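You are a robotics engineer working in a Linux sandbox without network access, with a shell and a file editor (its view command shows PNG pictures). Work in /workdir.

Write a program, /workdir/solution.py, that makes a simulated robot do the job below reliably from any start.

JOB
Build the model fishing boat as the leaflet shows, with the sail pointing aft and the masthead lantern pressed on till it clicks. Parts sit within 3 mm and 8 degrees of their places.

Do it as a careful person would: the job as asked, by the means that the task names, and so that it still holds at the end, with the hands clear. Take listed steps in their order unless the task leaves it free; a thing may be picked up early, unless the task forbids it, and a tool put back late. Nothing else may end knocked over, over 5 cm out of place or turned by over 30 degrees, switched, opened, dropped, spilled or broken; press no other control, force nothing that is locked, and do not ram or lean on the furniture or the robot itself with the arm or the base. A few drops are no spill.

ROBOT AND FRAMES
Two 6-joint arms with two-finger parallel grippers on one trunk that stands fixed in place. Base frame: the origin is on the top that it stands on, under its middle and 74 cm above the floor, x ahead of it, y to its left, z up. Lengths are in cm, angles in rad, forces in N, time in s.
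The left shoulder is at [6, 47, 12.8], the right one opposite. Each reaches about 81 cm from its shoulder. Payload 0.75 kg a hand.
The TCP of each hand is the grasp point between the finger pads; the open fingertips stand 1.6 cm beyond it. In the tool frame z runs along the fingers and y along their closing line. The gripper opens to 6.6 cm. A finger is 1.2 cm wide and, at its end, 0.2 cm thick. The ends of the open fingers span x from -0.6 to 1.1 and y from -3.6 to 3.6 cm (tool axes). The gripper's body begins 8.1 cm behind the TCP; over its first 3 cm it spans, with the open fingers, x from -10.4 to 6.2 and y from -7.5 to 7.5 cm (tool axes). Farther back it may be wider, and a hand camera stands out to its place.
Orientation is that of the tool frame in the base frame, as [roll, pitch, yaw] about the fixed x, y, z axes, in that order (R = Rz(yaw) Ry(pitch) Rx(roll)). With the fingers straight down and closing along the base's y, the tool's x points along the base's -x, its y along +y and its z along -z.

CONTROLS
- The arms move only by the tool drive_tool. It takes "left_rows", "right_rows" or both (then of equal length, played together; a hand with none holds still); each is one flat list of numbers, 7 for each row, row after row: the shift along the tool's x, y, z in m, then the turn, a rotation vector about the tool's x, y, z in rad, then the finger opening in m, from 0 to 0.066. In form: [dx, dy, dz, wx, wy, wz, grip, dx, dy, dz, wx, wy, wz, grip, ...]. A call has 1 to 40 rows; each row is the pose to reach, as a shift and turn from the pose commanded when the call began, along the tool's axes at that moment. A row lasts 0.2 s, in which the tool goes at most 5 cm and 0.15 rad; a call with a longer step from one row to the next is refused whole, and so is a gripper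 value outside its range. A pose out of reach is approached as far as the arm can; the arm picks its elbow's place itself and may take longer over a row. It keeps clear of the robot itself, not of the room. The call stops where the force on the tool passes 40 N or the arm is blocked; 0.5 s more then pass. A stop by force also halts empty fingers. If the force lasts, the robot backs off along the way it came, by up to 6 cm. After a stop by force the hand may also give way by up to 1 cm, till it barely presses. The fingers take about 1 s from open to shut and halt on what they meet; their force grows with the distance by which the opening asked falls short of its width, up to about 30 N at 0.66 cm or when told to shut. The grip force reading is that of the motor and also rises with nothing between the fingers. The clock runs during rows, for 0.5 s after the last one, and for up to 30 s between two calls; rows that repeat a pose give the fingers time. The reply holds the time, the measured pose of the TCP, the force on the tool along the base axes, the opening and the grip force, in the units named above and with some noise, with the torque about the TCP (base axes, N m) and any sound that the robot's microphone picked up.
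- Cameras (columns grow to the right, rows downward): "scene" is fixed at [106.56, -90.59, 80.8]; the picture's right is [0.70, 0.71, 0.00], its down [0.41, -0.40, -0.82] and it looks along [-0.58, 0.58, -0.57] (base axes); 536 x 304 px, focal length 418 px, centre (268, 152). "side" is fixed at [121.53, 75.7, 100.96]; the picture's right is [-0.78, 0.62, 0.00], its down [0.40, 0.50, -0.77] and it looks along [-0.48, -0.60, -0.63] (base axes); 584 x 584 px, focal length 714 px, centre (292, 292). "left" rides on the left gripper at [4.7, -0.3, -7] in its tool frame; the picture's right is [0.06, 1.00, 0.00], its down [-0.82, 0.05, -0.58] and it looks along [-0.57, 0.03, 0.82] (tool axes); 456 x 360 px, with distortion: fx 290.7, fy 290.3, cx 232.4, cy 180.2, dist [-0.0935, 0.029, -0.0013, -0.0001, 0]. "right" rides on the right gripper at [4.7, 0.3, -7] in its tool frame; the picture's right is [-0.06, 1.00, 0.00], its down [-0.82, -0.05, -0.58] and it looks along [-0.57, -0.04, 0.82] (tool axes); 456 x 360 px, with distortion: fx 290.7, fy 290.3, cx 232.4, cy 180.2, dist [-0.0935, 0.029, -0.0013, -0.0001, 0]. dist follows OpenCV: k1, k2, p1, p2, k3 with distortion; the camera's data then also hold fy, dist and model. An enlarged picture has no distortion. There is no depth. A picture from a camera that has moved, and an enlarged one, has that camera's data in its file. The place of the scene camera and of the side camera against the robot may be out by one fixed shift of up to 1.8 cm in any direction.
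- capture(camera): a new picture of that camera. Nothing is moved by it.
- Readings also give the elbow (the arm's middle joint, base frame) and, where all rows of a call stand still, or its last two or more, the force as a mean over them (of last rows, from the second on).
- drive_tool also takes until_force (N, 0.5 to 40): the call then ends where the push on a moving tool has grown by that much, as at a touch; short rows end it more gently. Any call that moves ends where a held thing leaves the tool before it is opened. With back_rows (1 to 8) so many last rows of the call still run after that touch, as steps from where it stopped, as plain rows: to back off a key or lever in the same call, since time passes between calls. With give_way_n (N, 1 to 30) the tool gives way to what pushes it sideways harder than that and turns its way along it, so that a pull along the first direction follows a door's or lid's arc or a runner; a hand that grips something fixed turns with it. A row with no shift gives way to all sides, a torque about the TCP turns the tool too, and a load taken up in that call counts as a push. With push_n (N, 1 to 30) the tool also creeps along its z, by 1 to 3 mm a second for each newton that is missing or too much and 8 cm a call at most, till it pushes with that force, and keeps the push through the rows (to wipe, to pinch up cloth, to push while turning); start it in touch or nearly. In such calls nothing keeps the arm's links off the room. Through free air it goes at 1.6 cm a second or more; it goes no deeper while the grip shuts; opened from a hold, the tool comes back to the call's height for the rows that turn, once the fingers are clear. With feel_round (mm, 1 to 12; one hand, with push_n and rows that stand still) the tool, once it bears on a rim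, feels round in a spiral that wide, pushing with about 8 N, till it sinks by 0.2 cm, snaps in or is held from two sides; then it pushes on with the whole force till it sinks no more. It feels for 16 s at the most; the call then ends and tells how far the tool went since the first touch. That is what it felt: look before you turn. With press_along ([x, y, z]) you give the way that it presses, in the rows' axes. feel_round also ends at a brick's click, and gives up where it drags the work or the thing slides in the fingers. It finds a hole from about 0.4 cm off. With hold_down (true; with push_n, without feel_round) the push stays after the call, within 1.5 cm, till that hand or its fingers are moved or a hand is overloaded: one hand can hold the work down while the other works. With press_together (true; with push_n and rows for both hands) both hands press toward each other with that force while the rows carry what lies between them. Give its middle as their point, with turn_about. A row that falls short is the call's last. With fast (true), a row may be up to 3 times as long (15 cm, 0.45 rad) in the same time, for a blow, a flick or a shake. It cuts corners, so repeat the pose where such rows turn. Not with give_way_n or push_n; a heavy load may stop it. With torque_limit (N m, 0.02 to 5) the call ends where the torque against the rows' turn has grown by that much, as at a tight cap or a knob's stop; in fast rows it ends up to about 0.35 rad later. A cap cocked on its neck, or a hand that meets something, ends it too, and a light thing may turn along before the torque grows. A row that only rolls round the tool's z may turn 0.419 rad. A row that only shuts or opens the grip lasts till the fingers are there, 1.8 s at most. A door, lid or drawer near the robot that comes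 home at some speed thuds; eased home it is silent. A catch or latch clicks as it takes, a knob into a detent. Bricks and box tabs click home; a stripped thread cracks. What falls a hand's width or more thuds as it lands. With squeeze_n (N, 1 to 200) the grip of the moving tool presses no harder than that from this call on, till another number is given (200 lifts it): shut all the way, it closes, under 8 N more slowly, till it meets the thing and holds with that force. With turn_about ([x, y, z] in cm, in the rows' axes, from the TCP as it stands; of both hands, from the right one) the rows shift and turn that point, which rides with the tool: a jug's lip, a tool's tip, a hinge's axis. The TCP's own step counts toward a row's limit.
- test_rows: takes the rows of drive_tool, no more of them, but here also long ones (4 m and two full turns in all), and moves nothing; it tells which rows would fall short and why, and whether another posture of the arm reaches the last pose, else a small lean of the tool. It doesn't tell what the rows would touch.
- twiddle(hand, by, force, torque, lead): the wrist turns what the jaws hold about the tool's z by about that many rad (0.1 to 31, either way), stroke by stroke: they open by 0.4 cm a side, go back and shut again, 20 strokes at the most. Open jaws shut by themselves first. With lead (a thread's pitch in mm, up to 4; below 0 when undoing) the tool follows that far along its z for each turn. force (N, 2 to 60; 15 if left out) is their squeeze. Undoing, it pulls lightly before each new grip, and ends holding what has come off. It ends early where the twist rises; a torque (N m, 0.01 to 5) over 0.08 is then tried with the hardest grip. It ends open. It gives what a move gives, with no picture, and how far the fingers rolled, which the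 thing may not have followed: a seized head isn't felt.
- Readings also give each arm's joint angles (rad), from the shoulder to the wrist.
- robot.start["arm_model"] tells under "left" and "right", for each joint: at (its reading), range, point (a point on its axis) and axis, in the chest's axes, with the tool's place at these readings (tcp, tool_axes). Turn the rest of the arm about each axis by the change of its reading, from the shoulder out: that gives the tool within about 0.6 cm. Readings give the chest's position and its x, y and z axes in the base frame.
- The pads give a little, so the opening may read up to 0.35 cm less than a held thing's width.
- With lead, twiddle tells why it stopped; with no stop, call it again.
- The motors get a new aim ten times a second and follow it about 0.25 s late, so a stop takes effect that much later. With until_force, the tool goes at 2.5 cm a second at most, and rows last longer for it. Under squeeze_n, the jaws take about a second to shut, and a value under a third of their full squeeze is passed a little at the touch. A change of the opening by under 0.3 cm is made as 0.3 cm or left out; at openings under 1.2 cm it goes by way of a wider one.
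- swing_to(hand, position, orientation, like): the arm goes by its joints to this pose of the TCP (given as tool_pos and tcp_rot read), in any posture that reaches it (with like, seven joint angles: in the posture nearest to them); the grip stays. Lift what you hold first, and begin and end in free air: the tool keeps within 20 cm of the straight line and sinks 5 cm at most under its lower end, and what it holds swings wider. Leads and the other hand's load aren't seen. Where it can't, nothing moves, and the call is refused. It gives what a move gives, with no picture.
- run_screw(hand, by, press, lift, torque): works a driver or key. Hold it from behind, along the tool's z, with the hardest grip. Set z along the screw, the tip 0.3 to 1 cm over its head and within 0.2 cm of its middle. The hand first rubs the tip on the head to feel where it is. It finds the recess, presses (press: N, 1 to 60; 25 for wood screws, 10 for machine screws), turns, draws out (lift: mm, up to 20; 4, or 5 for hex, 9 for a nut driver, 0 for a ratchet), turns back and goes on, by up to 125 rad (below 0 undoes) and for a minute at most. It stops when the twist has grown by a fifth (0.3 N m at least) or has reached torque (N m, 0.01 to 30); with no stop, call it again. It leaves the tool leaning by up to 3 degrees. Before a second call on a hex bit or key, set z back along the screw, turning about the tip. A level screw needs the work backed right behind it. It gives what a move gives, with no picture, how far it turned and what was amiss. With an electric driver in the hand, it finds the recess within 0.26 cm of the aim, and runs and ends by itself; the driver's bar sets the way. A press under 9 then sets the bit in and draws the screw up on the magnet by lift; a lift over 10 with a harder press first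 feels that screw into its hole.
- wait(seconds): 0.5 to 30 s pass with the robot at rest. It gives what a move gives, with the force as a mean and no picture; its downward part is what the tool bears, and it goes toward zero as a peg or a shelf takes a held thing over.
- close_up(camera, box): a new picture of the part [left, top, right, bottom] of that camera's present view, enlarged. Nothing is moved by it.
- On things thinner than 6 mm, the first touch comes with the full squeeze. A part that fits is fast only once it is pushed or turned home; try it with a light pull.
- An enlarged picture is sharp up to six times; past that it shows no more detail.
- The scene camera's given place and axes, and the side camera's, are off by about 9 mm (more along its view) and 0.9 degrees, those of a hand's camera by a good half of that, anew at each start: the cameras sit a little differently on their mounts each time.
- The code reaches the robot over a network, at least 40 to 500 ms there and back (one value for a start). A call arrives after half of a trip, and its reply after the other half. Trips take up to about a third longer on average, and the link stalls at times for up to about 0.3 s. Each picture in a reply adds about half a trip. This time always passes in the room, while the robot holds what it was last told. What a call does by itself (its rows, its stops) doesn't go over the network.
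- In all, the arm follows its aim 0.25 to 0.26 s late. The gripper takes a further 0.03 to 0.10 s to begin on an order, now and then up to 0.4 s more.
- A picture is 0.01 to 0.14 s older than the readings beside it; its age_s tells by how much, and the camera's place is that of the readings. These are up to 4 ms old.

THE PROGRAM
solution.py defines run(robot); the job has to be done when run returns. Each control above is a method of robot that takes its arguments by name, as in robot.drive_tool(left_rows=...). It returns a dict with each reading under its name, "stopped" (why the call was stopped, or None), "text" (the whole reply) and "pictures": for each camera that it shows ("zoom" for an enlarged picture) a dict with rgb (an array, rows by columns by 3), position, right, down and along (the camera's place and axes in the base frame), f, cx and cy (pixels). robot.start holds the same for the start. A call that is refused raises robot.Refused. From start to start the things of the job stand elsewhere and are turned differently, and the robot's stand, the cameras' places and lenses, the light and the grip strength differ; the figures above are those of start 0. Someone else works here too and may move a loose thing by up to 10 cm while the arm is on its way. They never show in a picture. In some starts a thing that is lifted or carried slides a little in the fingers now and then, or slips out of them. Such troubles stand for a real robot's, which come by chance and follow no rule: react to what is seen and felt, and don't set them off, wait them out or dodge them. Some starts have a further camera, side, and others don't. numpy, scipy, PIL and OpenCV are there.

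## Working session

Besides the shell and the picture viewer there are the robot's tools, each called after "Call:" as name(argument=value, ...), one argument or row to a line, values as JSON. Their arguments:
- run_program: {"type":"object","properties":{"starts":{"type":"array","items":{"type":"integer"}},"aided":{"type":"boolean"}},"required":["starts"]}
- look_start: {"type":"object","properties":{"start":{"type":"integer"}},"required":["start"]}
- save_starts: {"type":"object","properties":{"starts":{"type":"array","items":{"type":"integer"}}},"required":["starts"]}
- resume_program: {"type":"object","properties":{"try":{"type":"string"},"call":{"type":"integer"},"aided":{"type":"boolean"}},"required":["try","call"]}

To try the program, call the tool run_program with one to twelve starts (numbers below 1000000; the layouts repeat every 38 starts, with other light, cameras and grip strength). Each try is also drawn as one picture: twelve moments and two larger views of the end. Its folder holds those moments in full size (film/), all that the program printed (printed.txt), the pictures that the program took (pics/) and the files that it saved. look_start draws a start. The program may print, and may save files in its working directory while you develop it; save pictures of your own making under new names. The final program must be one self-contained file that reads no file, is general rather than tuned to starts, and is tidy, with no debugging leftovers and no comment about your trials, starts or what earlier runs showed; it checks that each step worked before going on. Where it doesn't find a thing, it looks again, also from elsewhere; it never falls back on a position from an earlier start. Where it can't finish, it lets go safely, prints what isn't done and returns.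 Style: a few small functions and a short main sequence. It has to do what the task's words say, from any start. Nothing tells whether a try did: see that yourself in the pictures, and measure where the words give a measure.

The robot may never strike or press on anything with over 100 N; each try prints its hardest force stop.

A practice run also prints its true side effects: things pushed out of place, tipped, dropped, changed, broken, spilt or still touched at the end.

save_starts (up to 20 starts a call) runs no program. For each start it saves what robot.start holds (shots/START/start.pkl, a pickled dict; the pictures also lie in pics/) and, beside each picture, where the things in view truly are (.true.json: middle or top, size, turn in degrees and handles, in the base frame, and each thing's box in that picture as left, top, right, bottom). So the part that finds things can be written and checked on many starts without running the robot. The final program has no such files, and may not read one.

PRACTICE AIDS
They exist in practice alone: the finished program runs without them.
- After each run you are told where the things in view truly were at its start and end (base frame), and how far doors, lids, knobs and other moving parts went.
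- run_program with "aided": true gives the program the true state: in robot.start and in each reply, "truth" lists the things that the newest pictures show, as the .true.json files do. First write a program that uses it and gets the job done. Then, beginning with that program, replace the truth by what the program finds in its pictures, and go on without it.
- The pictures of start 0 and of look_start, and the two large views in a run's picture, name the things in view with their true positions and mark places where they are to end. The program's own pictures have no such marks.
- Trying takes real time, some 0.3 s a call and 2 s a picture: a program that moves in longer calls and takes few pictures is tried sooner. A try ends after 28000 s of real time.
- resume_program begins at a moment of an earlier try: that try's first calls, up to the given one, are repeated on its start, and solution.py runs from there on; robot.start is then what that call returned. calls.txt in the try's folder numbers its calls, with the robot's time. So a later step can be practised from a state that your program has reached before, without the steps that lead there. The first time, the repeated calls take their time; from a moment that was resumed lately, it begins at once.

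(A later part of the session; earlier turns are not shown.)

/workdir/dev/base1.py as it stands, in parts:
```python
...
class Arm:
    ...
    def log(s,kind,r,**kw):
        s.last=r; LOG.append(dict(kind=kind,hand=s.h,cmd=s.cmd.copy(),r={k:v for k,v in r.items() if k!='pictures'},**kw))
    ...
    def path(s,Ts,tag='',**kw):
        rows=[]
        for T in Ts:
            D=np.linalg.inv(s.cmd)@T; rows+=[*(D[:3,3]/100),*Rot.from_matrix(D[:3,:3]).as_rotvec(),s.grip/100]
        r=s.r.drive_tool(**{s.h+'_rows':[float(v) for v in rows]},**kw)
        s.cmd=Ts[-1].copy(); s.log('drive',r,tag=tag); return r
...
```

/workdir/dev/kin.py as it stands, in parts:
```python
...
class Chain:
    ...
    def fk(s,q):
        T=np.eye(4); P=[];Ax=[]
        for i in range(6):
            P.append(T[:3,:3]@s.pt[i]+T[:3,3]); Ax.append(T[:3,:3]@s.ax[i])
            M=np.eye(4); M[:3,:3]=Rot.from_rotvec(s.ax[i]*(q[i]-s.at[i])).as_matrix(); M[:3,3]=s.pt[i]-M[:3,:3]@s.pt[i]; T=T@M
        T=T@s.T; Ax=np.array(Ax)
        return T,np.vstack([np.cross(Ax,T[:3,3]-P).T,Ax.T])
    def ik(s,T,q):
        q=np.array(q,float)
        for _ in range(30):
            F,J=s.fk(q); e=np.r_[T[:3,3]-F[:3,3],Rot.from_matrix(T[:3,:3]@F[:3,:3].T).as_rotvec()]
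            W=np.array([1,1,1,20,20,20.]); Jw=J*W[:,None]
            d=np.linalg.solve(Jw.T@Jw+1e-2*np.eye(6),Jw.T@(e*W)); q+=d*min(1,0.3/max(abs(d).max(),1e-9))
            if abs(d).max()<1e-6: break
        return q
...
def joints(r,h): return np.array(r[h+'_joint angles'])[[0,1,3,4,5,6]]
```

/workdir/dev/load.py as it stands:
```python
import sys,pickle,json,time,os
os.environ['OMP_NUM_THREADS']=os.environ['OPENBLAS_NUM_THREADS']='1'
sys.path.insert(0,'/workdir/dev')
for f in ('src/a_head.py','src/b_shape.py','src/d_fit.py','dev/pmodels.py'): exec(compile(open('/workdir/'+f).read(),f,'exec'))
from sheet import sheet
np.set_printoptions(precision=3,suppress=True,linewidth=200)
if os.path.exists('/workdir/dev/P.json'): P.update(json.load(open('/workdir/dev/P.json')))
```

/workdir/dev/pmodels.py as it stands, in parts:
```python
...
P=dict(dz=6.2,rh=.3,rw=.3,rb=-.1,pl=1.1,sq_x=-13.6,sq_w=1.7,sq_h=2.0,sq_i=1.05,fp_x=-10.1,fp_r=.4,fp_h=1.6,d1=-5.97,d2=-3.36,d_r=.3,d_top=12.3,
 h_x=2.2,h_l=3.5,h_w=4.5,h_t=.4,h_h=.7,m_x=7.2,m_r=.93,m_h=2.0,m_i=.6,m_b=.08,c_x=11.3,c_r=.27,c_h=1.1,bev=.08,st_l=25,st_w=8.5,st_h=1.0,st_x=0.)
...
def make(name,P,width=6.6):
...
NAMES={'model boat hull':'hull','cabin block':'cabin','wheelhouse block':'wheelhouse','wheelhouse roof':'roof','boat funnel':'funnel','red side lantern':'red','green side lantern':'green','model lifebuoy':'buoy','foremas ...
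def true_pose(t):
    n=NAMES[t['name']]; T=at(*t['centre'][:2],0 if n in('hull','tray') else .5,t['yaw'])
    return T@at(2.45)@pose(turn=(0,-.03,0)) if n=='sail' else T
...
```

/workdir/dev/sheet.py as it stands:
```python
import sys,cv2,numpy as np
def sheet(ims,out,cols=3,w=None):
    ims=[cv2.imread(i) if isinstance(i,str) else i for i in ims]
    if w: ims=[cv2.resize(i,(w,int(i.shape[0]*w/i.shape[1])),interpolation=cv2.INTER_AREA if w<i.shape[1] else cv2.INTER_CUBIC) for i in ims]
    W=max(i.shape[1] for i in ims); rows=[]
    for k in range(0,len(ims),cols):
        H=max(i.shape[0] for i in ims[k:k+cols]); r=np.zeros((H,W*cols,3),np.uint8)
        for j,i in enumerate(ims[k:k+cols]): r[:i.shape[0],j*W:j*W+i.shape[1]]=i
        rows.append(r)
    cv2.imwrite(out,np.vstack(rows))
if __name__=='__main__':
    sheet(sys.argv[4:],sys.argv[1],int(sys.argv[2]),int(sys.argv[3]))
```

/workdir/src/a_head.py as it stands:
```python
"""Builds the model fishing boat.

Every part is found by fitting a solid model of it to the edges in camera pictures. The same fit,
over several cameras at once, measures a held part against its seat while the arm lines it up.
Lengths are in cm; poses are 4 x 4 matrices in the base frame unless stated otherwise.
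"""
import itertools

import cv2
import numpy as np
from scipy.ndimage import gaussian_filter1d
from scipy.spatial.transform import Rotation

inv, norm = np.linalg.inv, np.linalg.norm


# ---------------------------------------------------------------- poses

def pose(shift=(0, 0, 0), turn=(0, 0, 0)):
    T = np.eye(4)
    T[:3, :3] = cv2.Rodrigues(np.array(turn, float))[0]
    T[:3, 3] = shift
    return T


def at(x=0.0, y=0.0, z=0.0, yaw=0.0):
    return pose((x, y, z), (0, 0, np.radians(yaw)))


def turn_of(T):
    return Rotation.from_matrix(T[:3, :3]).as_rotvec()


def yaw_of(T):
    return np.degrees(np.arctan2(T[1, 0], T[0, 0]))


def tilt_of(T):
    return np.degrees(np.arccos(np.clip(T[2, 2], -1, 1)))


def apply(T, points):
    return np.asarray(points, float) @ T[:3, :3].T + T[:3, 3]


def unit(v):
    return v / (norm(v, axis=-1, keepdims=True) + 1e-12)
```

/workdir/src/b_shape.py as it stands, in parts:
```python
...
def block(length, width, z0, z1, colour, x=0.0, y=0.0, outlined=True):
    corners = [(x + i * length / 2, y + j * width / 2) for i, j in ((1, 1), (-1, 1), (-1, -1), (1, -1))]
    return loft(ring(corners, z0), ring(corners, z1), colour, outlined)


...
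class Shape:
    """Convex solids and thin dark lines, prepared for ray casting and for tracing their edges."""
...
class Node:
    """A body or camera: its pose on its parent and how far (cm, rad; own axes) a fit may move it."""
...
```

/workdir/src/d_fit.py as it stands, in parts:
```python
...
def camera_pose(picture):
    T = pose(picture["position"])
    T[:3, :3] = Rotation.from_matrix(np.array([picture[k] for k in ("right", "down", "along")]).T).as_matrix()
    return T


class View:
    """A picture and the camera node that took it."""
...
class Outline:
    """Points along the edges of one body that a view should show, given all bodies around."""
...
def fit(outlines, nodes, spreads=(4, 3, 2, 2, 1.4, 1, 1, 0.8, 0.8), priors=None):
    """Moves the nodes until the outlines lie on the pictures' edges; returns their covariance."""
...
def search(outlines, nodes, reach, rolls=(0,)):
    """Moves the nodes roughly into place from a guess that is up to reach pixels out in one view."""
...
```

```bash
cd /workdir && cat > dev/t3.py <<'EOF'
from load import *
P['m_b']=.01; P['m_h']=1.75; P['ba_b']=.01
def load(run):
    L=pickle.load(open(f'runs/{run}/log.pkl','rb')); PP=[]; last=prev=None
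    for e in L:
        if e['kind']=='pic': e['r']=last; e['prev']=prev; e['cmd']=cmd; PP.append(e)
        else: prev=last; last=e['r']; cmd=e['cmd']
    B={}
    for e in PP:
        for t in e['truth'] or []:
            if t['name'] in NAMES:
                n=NAMES[t['name']]; k=n+('L' if t['centre'][1]>0 else 'R') if n=='tray' else n
                if k not in B: B[k]=Node(true_pose(t),make(n,P),slack=[.03,.03,0,0,0,.005]); B[k].name=n
    B['sail'].slack=[.3,.1,.02,.03,.03,.05]; B['foremast'].slack=[.05,.05,0,.01,.01,0]
    for n,m in(('holder','foremast'),('sholder','sail')):
        B[n]=Node(at(*B[m].local[:3,3],yaw_of(B[m].local)),make(n,P),slack=[.3,.3,0,0,0,.01]); B[n].name=n
    return PP,B
table=Node(at(),Shape(block(80,130,-3,0,(150,115,85),30,outlined=False)))
def tcp(r,h): return pose(r[h+'_tool_pos'],Rotation.from_euler('xyz',r[h+'_tcp_rot']).as_rotvec())
if __name__=='__main__':
  run=sys.argv[1]; PP,B=load(run); res=[]
  for i,e in enumerate(PP):
    if e['tag']!='cal': continue
    h=e['cam']; cam=Node(camera_pose(e['p']),slack=[.7,.7,.7,.06,.06,.06]); v=View(e['p'],cam); C0=cam.local
    T=tcp(e['r'],h); f=Node(inv(C0)@T,make('fingers',P),cam)
    bodies=list(B.values())+[table,f]
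    outs=lambda:[Outline(v,b,bodies,1200 if b.name=='hull' else 150) for b in B.values()]
    sc=search(outs(),[cam],50,(-6,-4,-2,0,2,4,6))
    fit(outs(),[cam],(6,5,4,3,2)); o=outs(); cov=fit(o,[cam])
    D=cam.local@inv(C0); sup=np.concatenate([x.support for x in o]).mean()
    print(h,i,round(sc,2),sup.round(2),(cam.local-C0)[:3,3],np.degrees(turn_of(D)),'tcp',(f.pose-T)[:3,3],np.sqrt(np.diag(cov)[:3]).max().round(2))
    res.append(dict(h=h,C=cam.local,C0=C0,T=T,sup=sup,cov=cov,r=e['r'],prev=e['prev'],cmd=e['cmd'],i=i))
  pickle.dump(res,open(f'tmp/cal_{run}.pkl','wb'))
EOF
(python dev/t3.py 007_start0 > tmp/o0; python dev/t3.py 007_start1 >tmp/o1 )& (python dev/t3.py 007_start2 > tmp/o2; python dev/t3.py 007_start3 > tmp/o3); wait; cat tmp/o0
cd /workdir && python - <<'EOF'
import sys; sys.path.insert(0,'dev')
from t3 import *
ims=[]
for r in('007_start0','007_start2'):
    PP,B=load(r); ims+=[e['p']['rgb'][:,:,::-1] for e in PP if e['tag']=='grip' and e['cam']=='side'][:6]
sheet(ims,'tmp/a.png',4,450)
EOF
```

```text
right 8 0.61 0.73 [-0.453  0.41   0.338] [-3.85  -4.732  2.325] tcp [-0.264  0.511  0.856] 0.03
right 9 0.47 0.66 [-0.639  0.215  0.228] [-5.002 -3.258  1.435] tcp [-0.44  -0.199 -0.015] 0.03
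right 10 0.61 0.79 [-0.43   0.892 -0.177] [-1.222 -5.577  2.481] tcp [0.271 0.993 0.397] 0.03
right 11 0.46 0.69 [-0.875  0.097  0.159] [-5.662 -1.776  0.436] tcp [-0.784 -0.345 -0.46 ] 0.03
right 12 0.59 0.72 [-0.535  0.702 -0.222] [-2.94  -5.067  2.004] tcp [0.013 0.544 0.182] 0.04
right 15 0.49 0.79 [-0.626  1.105  0.058] [ 0.32  -5.378  3.031] tcp [0.125 1.361 0.432] 0.02
right 16 0.63 0.6 [-0.174 -0.164  0.161] [-2.355 -3.987  1.895] tcp [ 0.179 -0.238  0.445] 0.06
right 17 0.47 0.78 [-0.611  1.194  0.32 ] [ 0.388 -4.96   4.089] tcp [0.022 1.66  0.826] 0.04
right 18 0.57 0.76 [-0.585  0.928 -0.494] [-1.835 -5.694  1.645] tcp [0.145 0.851 0.055] 0.05
right 19 0.49 0.75 [-1.089  0.947  0.027] [-1.43  -5.615  0.562] tcp [-0.591  0.798 -0.193] 0.02
right 20 0.5 0.72 [-0.843  0.66  -0.026] [-2.658 -5.035  0.342] tcp [-0.555  0.485 -0.346] 0.02
right 21 0.45 0.76 [-0.929  1.176 -0.057] [-0.362 -5.528  1.462] tcp [-0.442  1.19   0.117] 0.02
right 22 0.46 0.74 [-0.952  0.792 -0.031] [-2.51  -5.177  0.329] tcp [-0.544  0.573 -0.366] 0.03
right 23 0.44 0.74 [-0.726  0.977  0.077] [-1.425 -5.554  1.712] tcp [-0.392  0.917  0.161] 0.02
right 26 0.39 0.73 [-0.69   1.178  0.272] [-0.162 -5.58   2.582] tcp [-0.534  1.411  0.785] 0.03
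right 27 0.47 0.64 [-0.852  1.366  0.01 ] [ 1.153 -5.23   2.391] tcp [-0.355  1.745  0.599] 0.03
right 28 0.44 0.71 [-0.629  0.887  0.102] [-1.333 -5.697  1.652] tcp [-0.363  0.889  0.323] 0.02
right 29 0.38 0.74 [-0.848  0.96   0.018] [-1.749 -5.452  1.209] tcp [-0.456  0.825 -0.024] 0.02
right 30 0.51 0.74 [-0.862  0.732 -0.071] [-2.363 -5.079  0.276] tcp [-0.495  0.544 -0.387] 0.03
right 33 0.52 0.69 [-0.861  1.382  0.019] [ 1.148 -5.087  2.194] tcp [-0.321  1.731  0.546] 0.03
right 34 0.42 0.75 [-1.035  0.839  0.039] [-2.194 -5.526  0.612] tcp [-0.631  0.636 -0.347] 0.02
right 35 0.42 0.74 [-0.779  1.063  0.064] [-1.028 -5.72   1.907] tcp [-0.495  1.091  0.301] 0.02
right 36 0.41 0.72 [-0.644  0.827  0.148] [-1.68  -5.488  1.636] tcp [-0.399  0.779  0.24 ] 0.02
right 37 0.46 0.7 [-0.747  0.731  0.074] [-2.451 -5.583  1.212] tcp [-0.555  0.659  0.127] 0.03
left 40 0.51 0.72 [-0.057 -0.169 -0.003] [-4.009  0.133  1.749] tcp [ 0.091 -0.389  0.354] 0.03
left 41 0.7 0.74 [ 0.144 -0.082  0.315] [-3.337  1.319  1.948] tcp [-0.001 -0.276  0.199] 0.02
left 42 0.58 0.73 [-0.202  0.187 -0.087] [-3.458  1.257  1.901] tcp [-0.19  -0.201  0.193] 0.02
left 43 0.69 0.76 [ 0.074 -0.034  0.327] [-3.295  1.776  1.864] tcp [-0.049 -0.319  0.381] 0.02
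left 44 0.48 0.69 [-0.033 -0.212  0.008] [-3.982 -0.039  1.702] tcp [ 0.132 -0.431  0.389] 0.03
left 46 0.64 0.75 [0.269 0.059 0.399] [-2.963  1.327  1.598] tcp [ 0.069 -0.167  0.214] 0.02
left 47 0.48 0.71 [-0.091  0.064  0.06 ] [-3.704  1.155  1.848] tcp [-0.057 -0.263  0.333] 0.02
left 48 0.46 0.71 [-0.014  0.032  0.189] [-3.894  0.352  1.914] tcp [ 0.177 -0.124  0.606] 0.02
left 49 0.52 0.7 [-0.108  0.04   0.143] [-3.787  0.598  1.842] tcp [ 0.029 -0.222  0.509] 0.02
left 50 0.62 0.77 [-0.081  0.306  0.34 ] [-2.577  2.809  1.589] tcp [-0.175  0.197  0.38 ] 0.03
left 51 0.58 0.77 [-0.042  0.312  0.33 ] [-2.319  2.733  1.099] tcp [-0.229  0.12   0.414] 0.03
left 52 0.58 0.76 [-0.156  0.301  0.269] [-2.696  2.828  1.701] tcp [-0.194  0.233  0.321] 0.03
left 53 0.56 0.76 [-0.107  0.464  0.441] [-2.843  2.574  1.647] tcp [-0.037  0.345  0.748] 0.02
left 54 0.58 0.79 [-0.075  0.324  0.278] [-2.343  2.552  1.035] tcp [-0.25   0.113  0.404] 0.03
left 57 0.58 0.76 [-0.173  0.31   0.322] [-2.624  2.664  1.799] tcp [-0.203  0.196  0.447] 0.02
left 58 0.59 0.79 [-0.161  0.408  0.366] [-2.862  2.52   1.227] tcp [-0.159  0.279  0.637] 0.03
left 59 0.59 0.75 [-0.164  0.332  0.289] [-2.724  2.679  1.809] tcp [-0.146  0.272  0.405] 0.03
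left 60 0.59 0.77 [-0.109  0.492  0.393] [-2.551  2.485  1.124] tcp [-0.19   0.273  0.692] 0.03
left 61 0.57 0.76 [-0.148  0.341  0.319] [-2.703  2.615  1.79 ] tcp [-0.151  0.26   0.433] 0.02
left 64 0.59 0.76 [-0.175  0.325  0.303] [-2.793  2.694  1.538] tcp [-0.185  0.244  0.427] 0.03
left 65 0.56 0.77 [-0.106  0.509  0.462] [-2.576  2.444  0.835] tcp [-0.179  0.323  0.78 ] 0.03
left 66 0.61 0.77 [-0.111  0.42   0.358] [-2.399  2.903  1.743] tcp [-0.135  0.281  0.557] 0.02
left 67 0.61 0.77 [-0.102  0.402  0.307] [-2.339  2.658  1.36 ] tcp [-0.231  0.194  0.492] 0.02
left 68 0.54 0.75 [-0.117  0.331  0.348] [-2.566  2.924  2.032] tcp [-0.086  0.316  0.41 ] 0.02
```

View /workdir/tmp/a.png

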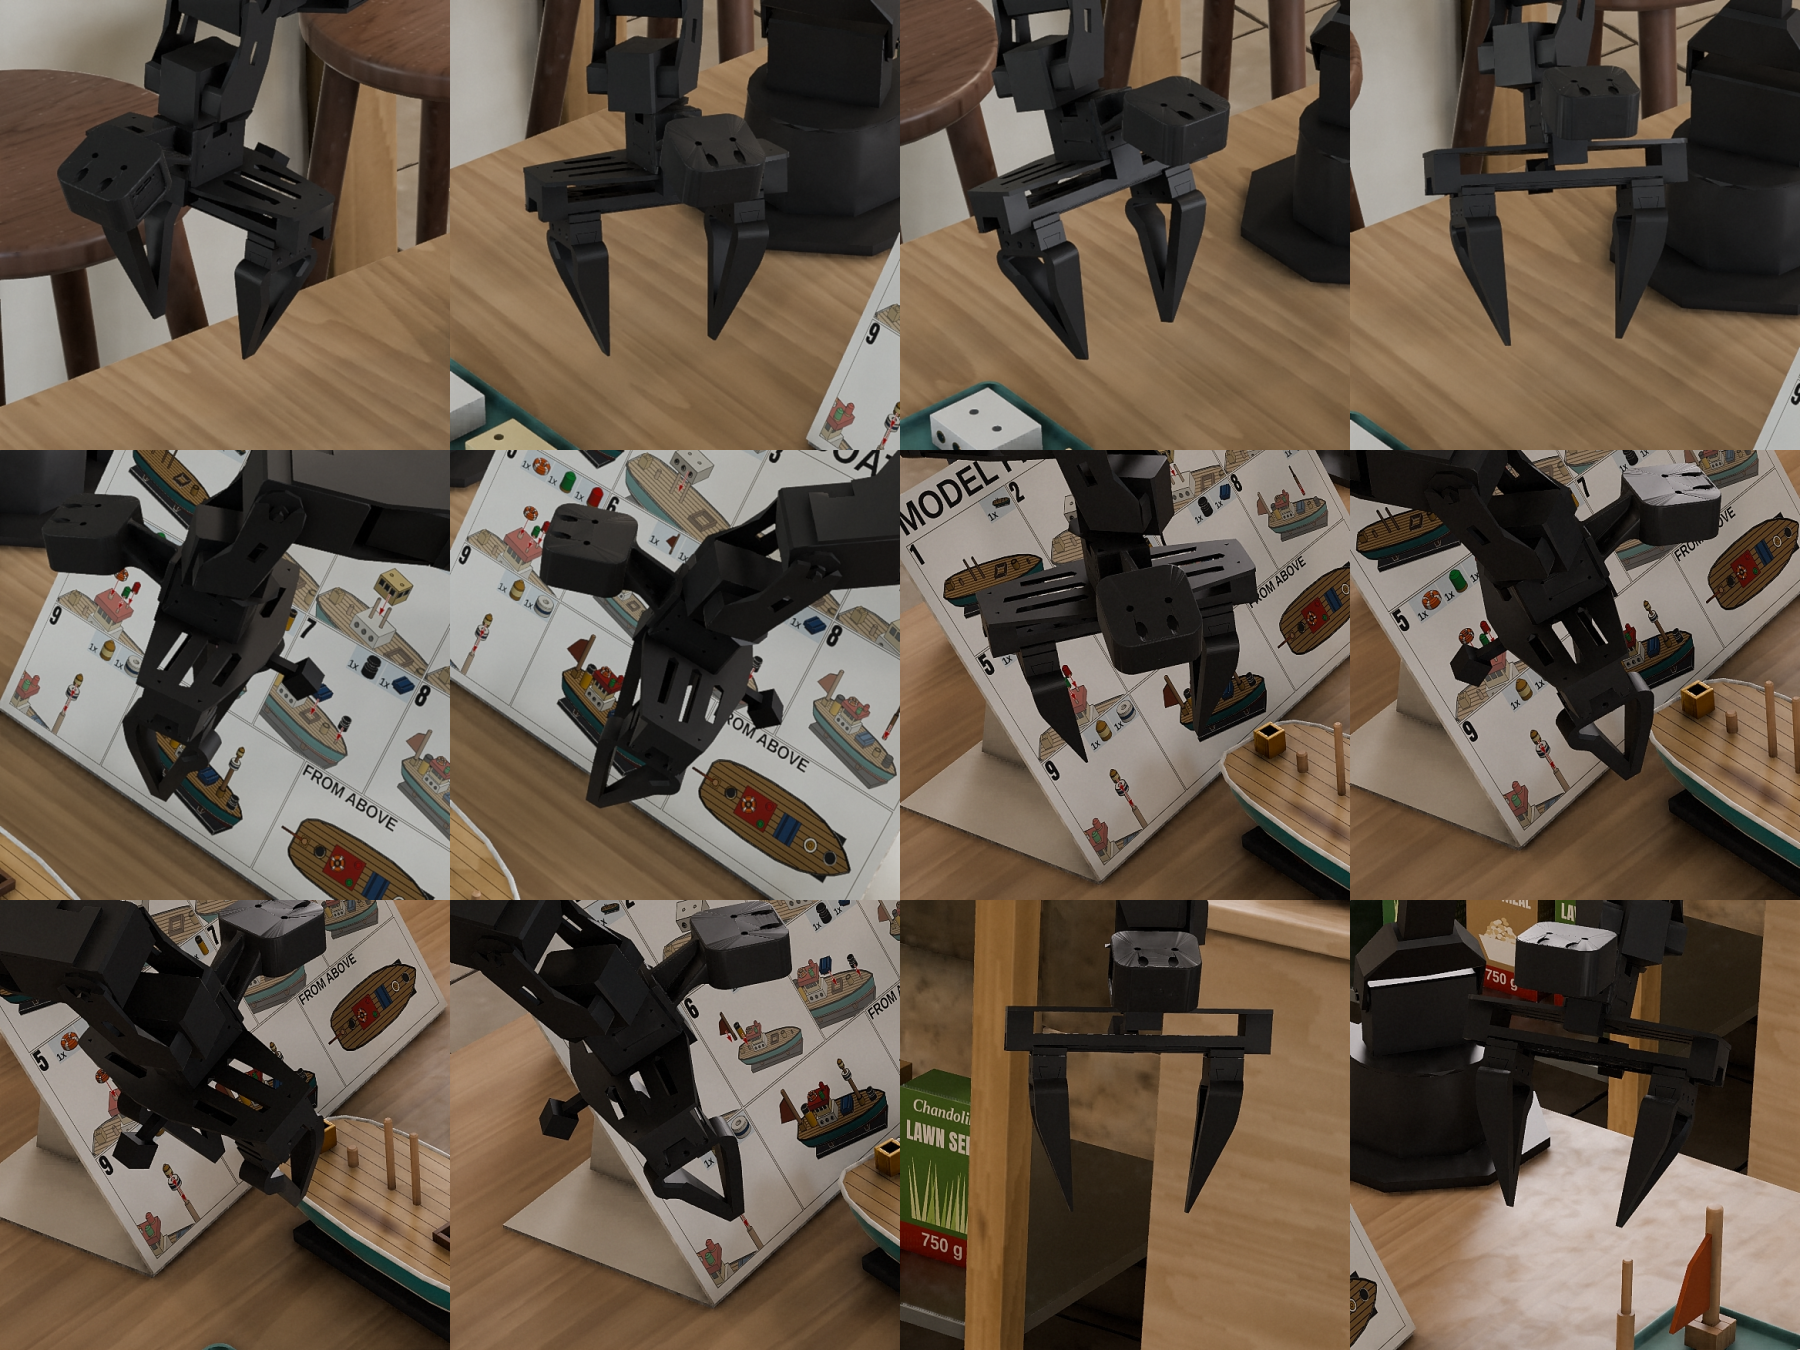

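```bash
cd /workdir && cat > dev/t4.py <<'EOF'
from load import *
import kin
from scipy.optimize import least_squares
def run(feats,verbose=False):
  tot=[]
  for s in range(4):
    st=pickle.load(open(f'shots/{s}/start.pkl','rb')); R=pickle.load(open(f'tmp/cal_007_start{s}.pkl','rb'))
    for h in('right','left'):
        c=kin.Chain(st['arm_model'][h]); A=[];b=[];W=[]
        for e in R:
            if e['h']!=h or e['sup']<.55: continue
            q=c.ik(e['T'],kin.joints(e['r'],h)); F,J=c.fk(q); C=e['C0']; Jc=J.copy(); Jc[:3]+=np.cross(J[3:].T,C[:3,3]-F[:3,3]).T
            Rm=np.kron(np.eye(2),C[:3,:3].T); Jc=Rm@Jc
            D=inv(C)@e['C']; y=np.r_[D[:3,3],turn_of(D)]
            cols=[np.eye(6),Jc]
            Jg=J[:3]+np.cross(J[3:].T,-10*F[:3,2]).T
            if 'g' in feats: cols.append(Jc*(-Jg[2])/np.array([1,50,30,10,10,1e9]))
            if 'b' in feats: cols.append(Jc*np.sign(q-kin.joints(e['prev'],h)))
            if 's' in feats: cols.append(Jc*(q-c.at))
            if 'w' in feats:
                M=np.eye(6); M[:3,3:]=np.cross(np.eye(3),C[:3,3]-c.pt[1]).T; cols.append(Rm@M)
            A.append(np.hstack(cols)); b.append(y); W.append(np.linalg.cholesky(inv(e['cov']*2+np.diag([.03]*3+[.001]*3)**2)).T)
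        sig=[.3]*3+[.01]*3+[.05]*6+[.02]*6*sum(k in feats for k in 'gbs')+([.5]*3+[.01]*3)*('w' in feats)
        AA=np.vstack([w@a for w,a in zip(W,A)]+[np.diag(1/np.array(sig))]); bb=np.r_[np.concatenate([w@y for w,y in zip(W,b)]),np.zeros(len(sig))]
        x=np.linalg.lstsq(AA,bb,rcond=None)[0]; r=np.array([y-a@x for a,y in zip(A,b)])
        tot.append(np.r_[np.sqrt((r[:,:3]**2).sum(1).mean()),np.degrees(np.sqrt((r[:,3:]**2).sum(1).mean())),np.sqrt(((AA@x-bb)**2).mean())])
        if verbose: print(s,h,len(b),'mount',x[:3].round(2),(x[3:6]*1e3).round(),*[(v*1e3).round().astype(int) for v in x[6:].reshape(-1,6)],tot[-1])
  print(feats,np.median(tot,0))
for f in('','g','b','s','w','gb','gs','gw','gbw','gbs'): run(f)
run('',1); run('gb',1)
EOF
python dev/t4.py; awk '$4<0.55' tmp/o[123]
```

```text
 [0.187 0.24  1.904]
g [0.152 0.248 1.744]
b [0.184 0.238 1.829]
s [0.12  0.249 1.482]
w [0.083 0.141 0.934]
gb [0.15  0.247 1.69 ]
gs [0.106 0.235 1.369]
gw [0.077 0.127 0.868]
gbw [0.076 0.125 0.833]
gbs [0.104 0.231 1.323]
0 right 24 mount [ 0.56 -0.52  0.12] [-0. -4. -2.] [ 40 -25  16 -68 -60   3] [0.507 0.452 5.033]
0 left 24 mount [-0.05  0.3  -0.33] [ -7. -11.  -7.] [-21   0   7  51   1  12] [0.178 0.194 1.712]
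1 right 24 mount [ 0.7   0.24 -0.47] [-2.  5. -3.] [ -7   3  -7  19   2 -51] [0.098 0.133 1.104]
1 left 24 mount [-0.27 -0.57 -0.26] [-2.  6.  5.] [ 27  -4   5 -65 -33 -24] [0.322 0.338 3.369]
2 right 24 mount [-0.68 -0.23  0.67] [ 3. -7.  4.] [  6  -7  -1  -6 -18  68] [0.315 0.469 3.153]
2 left 24 mount [-0.03 -0.45  0.12] [-3. -1. -1.] [  9  -4   6 -11 -17  28] [0.139 0.286 1.761]
3 right 23 mount [-0.76  0.12  0.17] [2. 2. 6.] [-23  -1  -1  59   3 -26] [0.149 0.167 1.525]
3 left 24 mount [ 0.11 -0.45  0.34] [-8. -7. -7.] [-14   6  -1  20  26 -20] [0.196 0.142 2.046]
 [0.187 0.24  1.904]
0 right 24 mount [ 0.51 -0.48  0.25] [-4. -1. -6.] [ 40 -54  66 -67 -61   8] [  0  27 -43  17  10   0] [ 2 -1 -2 -1 -2  1] [0.412 0.489 3.929]
0 left 24 mount [-0.08  0.29 -0.35] [ -7. -11.  -6.] [-21  11  19  50  -2  12] [  0 -11 -13  -5  15   0] [0 0 0 0 1 0] [0.131 0.217 1.398]
1 right 24 mount [ 0.69  0.24 -0.45] [-3.  5. -3.] [ -7   3   9  19   2 -51] [  0  -1 -15   2   7   0] [0 0 0 0 0 1] [0.094 0.124 0.992]
1 left 24 mount [-0.22 -0.56 -0.17] [-2.  8.  3.] [ 27 -22  -2 -62 -29 -27] [  0  16  11  14 -19   0] [ 2 -1  0  2  0  1] [0.277 0.339 2.909]
2 right 24 mount [-0.72 -0.32  0.88] [ 1. -5.  3.] [  6 -19  20  -6 -14  70] [  0   9 -23  10  18   0] [2 2 1 1 0 1] [0.271 0.429 2.693]
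2 left 24 mount [-0.03 -0.46  0.15] [-4. -0. -1.] [  9  -8   8 -10 -15  28] [ 0  3 -3  6  2  0] [ 0 -1 -1  0  0 -1] [0.132 0.278 1.632]
3 right 23 mount [-0.76  0.08  0.21] [1. 2. 6.] [-24   2  29  59   3 -26] [  0  -3 -31  -2  19   0] [0 0 0 0 1 0] [0.137 0.166 1.332]
3 left 24 mount [ 0.09 -0.49  0.37] [-8. -7. -5.] [-14  20  -6  19  26 -19] [  0 -15   3  -4  10   0] [0 0 0 0 0 0] [0.163 0.134 1.748]
gb [0.15  0.247 1.69 ]
right 11 0.6 0.5 [-0.597 -1.288 -2.051] [ 6.186 -2.498 -1.365] tcp [-0.275 -0.772 -1.533] 0.06
```

```bash
cd /workdir && cat > dev/t4.py <<'EOF'
from load import *
import kin
from scipy.optimize import least_squares
def run(feats,verbose=False):
  tot=[]
  for s in range(4):
    st=pickle.load(open(f'shots/{s}/start.pkl','rb')); R=pickle.load(open(f'tmp/cal_007_start{s}.pkl','rb'))
    for h in('right','left'):
      c=kin.Chain(st['arm_model'][h]); x=np.zeros(36); E=[e for e in R if e['h']==h and e['sup']>.55]
      on=lambda k:1 if k in feats else 1e-5
      sig=np.array([.4]*3+[.01]*3+[.05]*6+[.02*on('g')]*6+[.02*on('b')]*6+[.02*on('s')]*6+[2*on('t')]*3+[.02*on('r')]*3)
      for e in E: e['q']=c.ik(e['T'],kin.joints(e['r'],h))
      for it in range(3):
        A=[];b=[];W=[]
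        for e in E:
            q=e['q']; F,J=c.fk(q); Jg=J[:3]+np.cross(J[3:].T,-10*F[:3,2]).T
            g=(-Jg[2])/np.array([1,50,30,10,10,1e9]); sg=np.sign(q-kin.joints(e['prev'],h))
            F,J=c.fk(q+x[6:12]+g*x[12:18]+sg*x[18:24]+(q-c.at)*x[24:30]); C=pose(c.pt[1])@pose(x[30:33],x[33:])@pose(-c.pt[1])@F@inv(e['T'])@e['C0']@pose(x[:3],x[3:6])
            Jc=J.copy(); Jc[:3]+=np.cross(J[3:].T,C[:3,3]-F[:3,3]).T
            Rm=np.kron(np.eye(2),C[:3,:3].T); Jc=Rm@Jc
            D=inv(C)@e['C']; y=np.r_[D[:3,3],turn_of(D)]
            M=np.eye(6); M[:3,3:]=np.cross(np.eye(3),C[:3,3]-c.pt[1]).T
            A.append(np.hstack([np.eye(6),Jc,Jc*g,Jc*sg,Jc*(q-c.at),Rm@M])); b.append(y); W.append(np.linalg.cholesky(inv(e['cov']*2+np.diag([.03]*3+[.001]*3)**2)).T)
        AA=np.vstack([w@a for w,a in zip(W,A)]+[np.diag(1/sig)]); bb=np.r_[np.concatenate([w@y for w,y in zip(W,b)]),-x/sig]
        x+=np.linalg.lstsq(AA,bb,rcond=None)[0]; r=np.array(b)
      tot.append(np.r_[np.sqrt((r[:,:3]**2).sum(1).mean()),np.degrees(np.sqrt((r[:,3:]**2).sum(1).mean())),np.sqrt((bb**2).mean())])
      if verbose: print(s,h,len(b),'mount',x[:3].round(2),(x[3:6]*1e3).round(),*[(v*1e3).round().astype(int) for v in x[6:30].reshape(-1,6) if abs(v).max()>1e-4],x[30:33].round(2),(x[33:]*1e3).round(),tot[-1])
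  print(feats,np.median(tot,0))
for f in('','t','r','gt','tr','gtr','st','gbstr'): run(f)
run('tr',1); run('gbtr',1)
EOF
python dev/t4.py
```

```text
 [0.186 0.241 1.76 ]
t [0.098 0.234 1.197]
r [0.165 0.159 1.635]
gt [0.089 0.225 1.136]
tr [0.083 0.14  0.876]
gtr [0.076 0.127 0.828]
st [0.092 0.22  1.119]
gbstr [0.074 0.119 0.712]
0 right 24 mount [0.32 0.13 0.06] [1. 1. 4.] [ 16  -1 -13 -68 -64 -18] [-1.64  0.3  -0.17] [-4.  5.  3.] [0.163 0.315 1.33 ]
0 left 24 mount [-0.26  0.21 -0.21] [-3. -9. -5.] [-11   0  13  50   0  19] [ 0.47  0.34 -0.07] [-6. -7.  2.] [0.064 0.123 0.644]
1 right 24 mount [ 0.67  0.38 -0.5 ] [-2.  3. -2.] [ -6   4 -10  18   3 -54] [-0.17  0.   -0.07] [ 1.  3. -1.] [0.092 0.133 0.886]
1 left 24 mount [ 0.08 -0.5  -0.27] [-1. -6.  5.] [ 13   6   3 -62 -35 -26] [-0.54 -0.54 -0.26] [  2. -13.  -2.] [0.096 0.18  0.962]
2 right 24 mount [-0.81  0.11  0.66] [ 2. -6.  6.] [ -1   3 -12  -7 -20  60] [-0.72  0.11 -0.03] [-1.  3. -0.] [0.22  0.437 2.27 ]
2 left 24 mount [ 0.09 -0.14  0.17] [  4.  -1. -10.] [  5   7   4  -8 -21  20] [-0.35  0.1  -0.31] [ -2. -14.  -1.] [0.074 0.146 0.865]
3 right 23 mount [-0.74  0.25  0.26] [5. 1. 4.] [-17   6  -6  58   4 -21] [-0.12 -0.28 -0.06] [ 4. -3. -3.] [0.069 0.132 0.647]
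3 left 24 mount [-0.14 -0.77  0.39] [-8. -4. -5.] [ -6  -4   7  18  31 -12] [ 0.78  0.1  -0.06] [-3. -2.  1.] [0.061 0.098 0.627]
tr [0.083 0.14  0.876]
0 right 24 mount [0.33 0.09 0.1 ] [0. 1. 5.] [ 17  -4 -24 -68 -63 -18] [ 0  1 11  5 -2  0] [0 0 0 0 0 0] [-1.61  0.3  -0.14] [-4.  6.  3.] [0.162 0.312 1.291]
0 left 24 mount [-0.29  0.21 -0.21] [-3. -8. -6.] [-10  -4  16  50   0  19] [ 0  4 -2  4 -3  0] [0 0 0 0 0 0] [ 0.54  0.37 -0.08] [-7. -8.  2.] [0.063 0.111 0.598]
1 right 24 mount [ 0.65  0.34 -0.47] [-2.  4. -2.] [ -7   6 -11  18   1 -55] [ 0 -2  1 -1  4  0] [0 0 0 0 0 1] [-0.24  0.04  0.03] [ 0.  4. -1.] [0.09  0.125 0.844]
1 left 24 mount [ 0.08 -0.49 -0.32] [-2. -4.  1.] [ 12  12  37 -61 -37 -30] [  0  -7 -32  -1   9   0] [0 0 0 0 0 0] [-0.53 -0.53 -0.31] [  5. -14.  -2.] [0.082 0.175 0.878]
2 right 24 mount [-0.82 -0.12  0.94] [ 2. -6.  5.] [ -1  -5 -46 -10 -19  61] [ 0  8 33  3 11  0] [1 2 1 1 1 1] [-0.74  0.17  0.23] [ 3.  4. -0.] [0.199 0.397 2.067]
2 left 24 mount [ 0.07 -0.13  0.18] [ 5. -2. -9.] [  6   9  -8  -7 -18  23] [  0  -2  11   3 -10   0] [0 0 0 0 0 0] [-0.27  0.18 -0.34] [ -2. -16.  -1.] [0.066 0.124 0.772]
3 right 23 mount [-0.74  0.25  0.24] [5. 1. 3.] [-17   8  -7  58   5 -21] [ 0 -2 -2 -1  4  0] [ 0  0  0  0  0 -1] [-0.15 -0.25 -0.11] [ 4. -2. -3.] [0.067 0.118 0.601]
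3 left 24 mount [-0.12 -0.76  0.38] [-9. -5. -4.] [ -6  -2  24  20  31 -11] [  0  -2 -16   4   6   0] [0 0 0 0 0 0] [ 0.79  0.1  -0.08] [-2. -2.  1.] [0.055 0.089 0.567]
gbtr [0.074 0.124 0.808]
```

```bash
cd /workdir && python - <<'EOF'
import sys; sys.path.insert(0,'dev')
from t3 import *
ims=[]
for r in('007_start0','007_start2'):
    PP,B=load(r)
    for h in('right','left'):
        a=np.array([e['p']['rgb'][:,:,::-1] for e in PP if e['tag']=='cal' and e['cam']==h])
        ims.append((255*(a.mean(0)/160).clip(0,1)**.7).astype(np.uint8))
sheet(ims,'tmp/a.png',2,800)
PP,B=load('007_start2'); ims=[e['p']['rgb'][:,:,::-1] for e in PP if e['tag']=='grip' and e['cam']=='side']
sheet([(255*(i[220:520,150:480]/200).clip(0,1)**.55).astype(np.uint8) for i in ims[:6]],'tmp/b.png',3,560)
EOF
```

```text
(no output)
```

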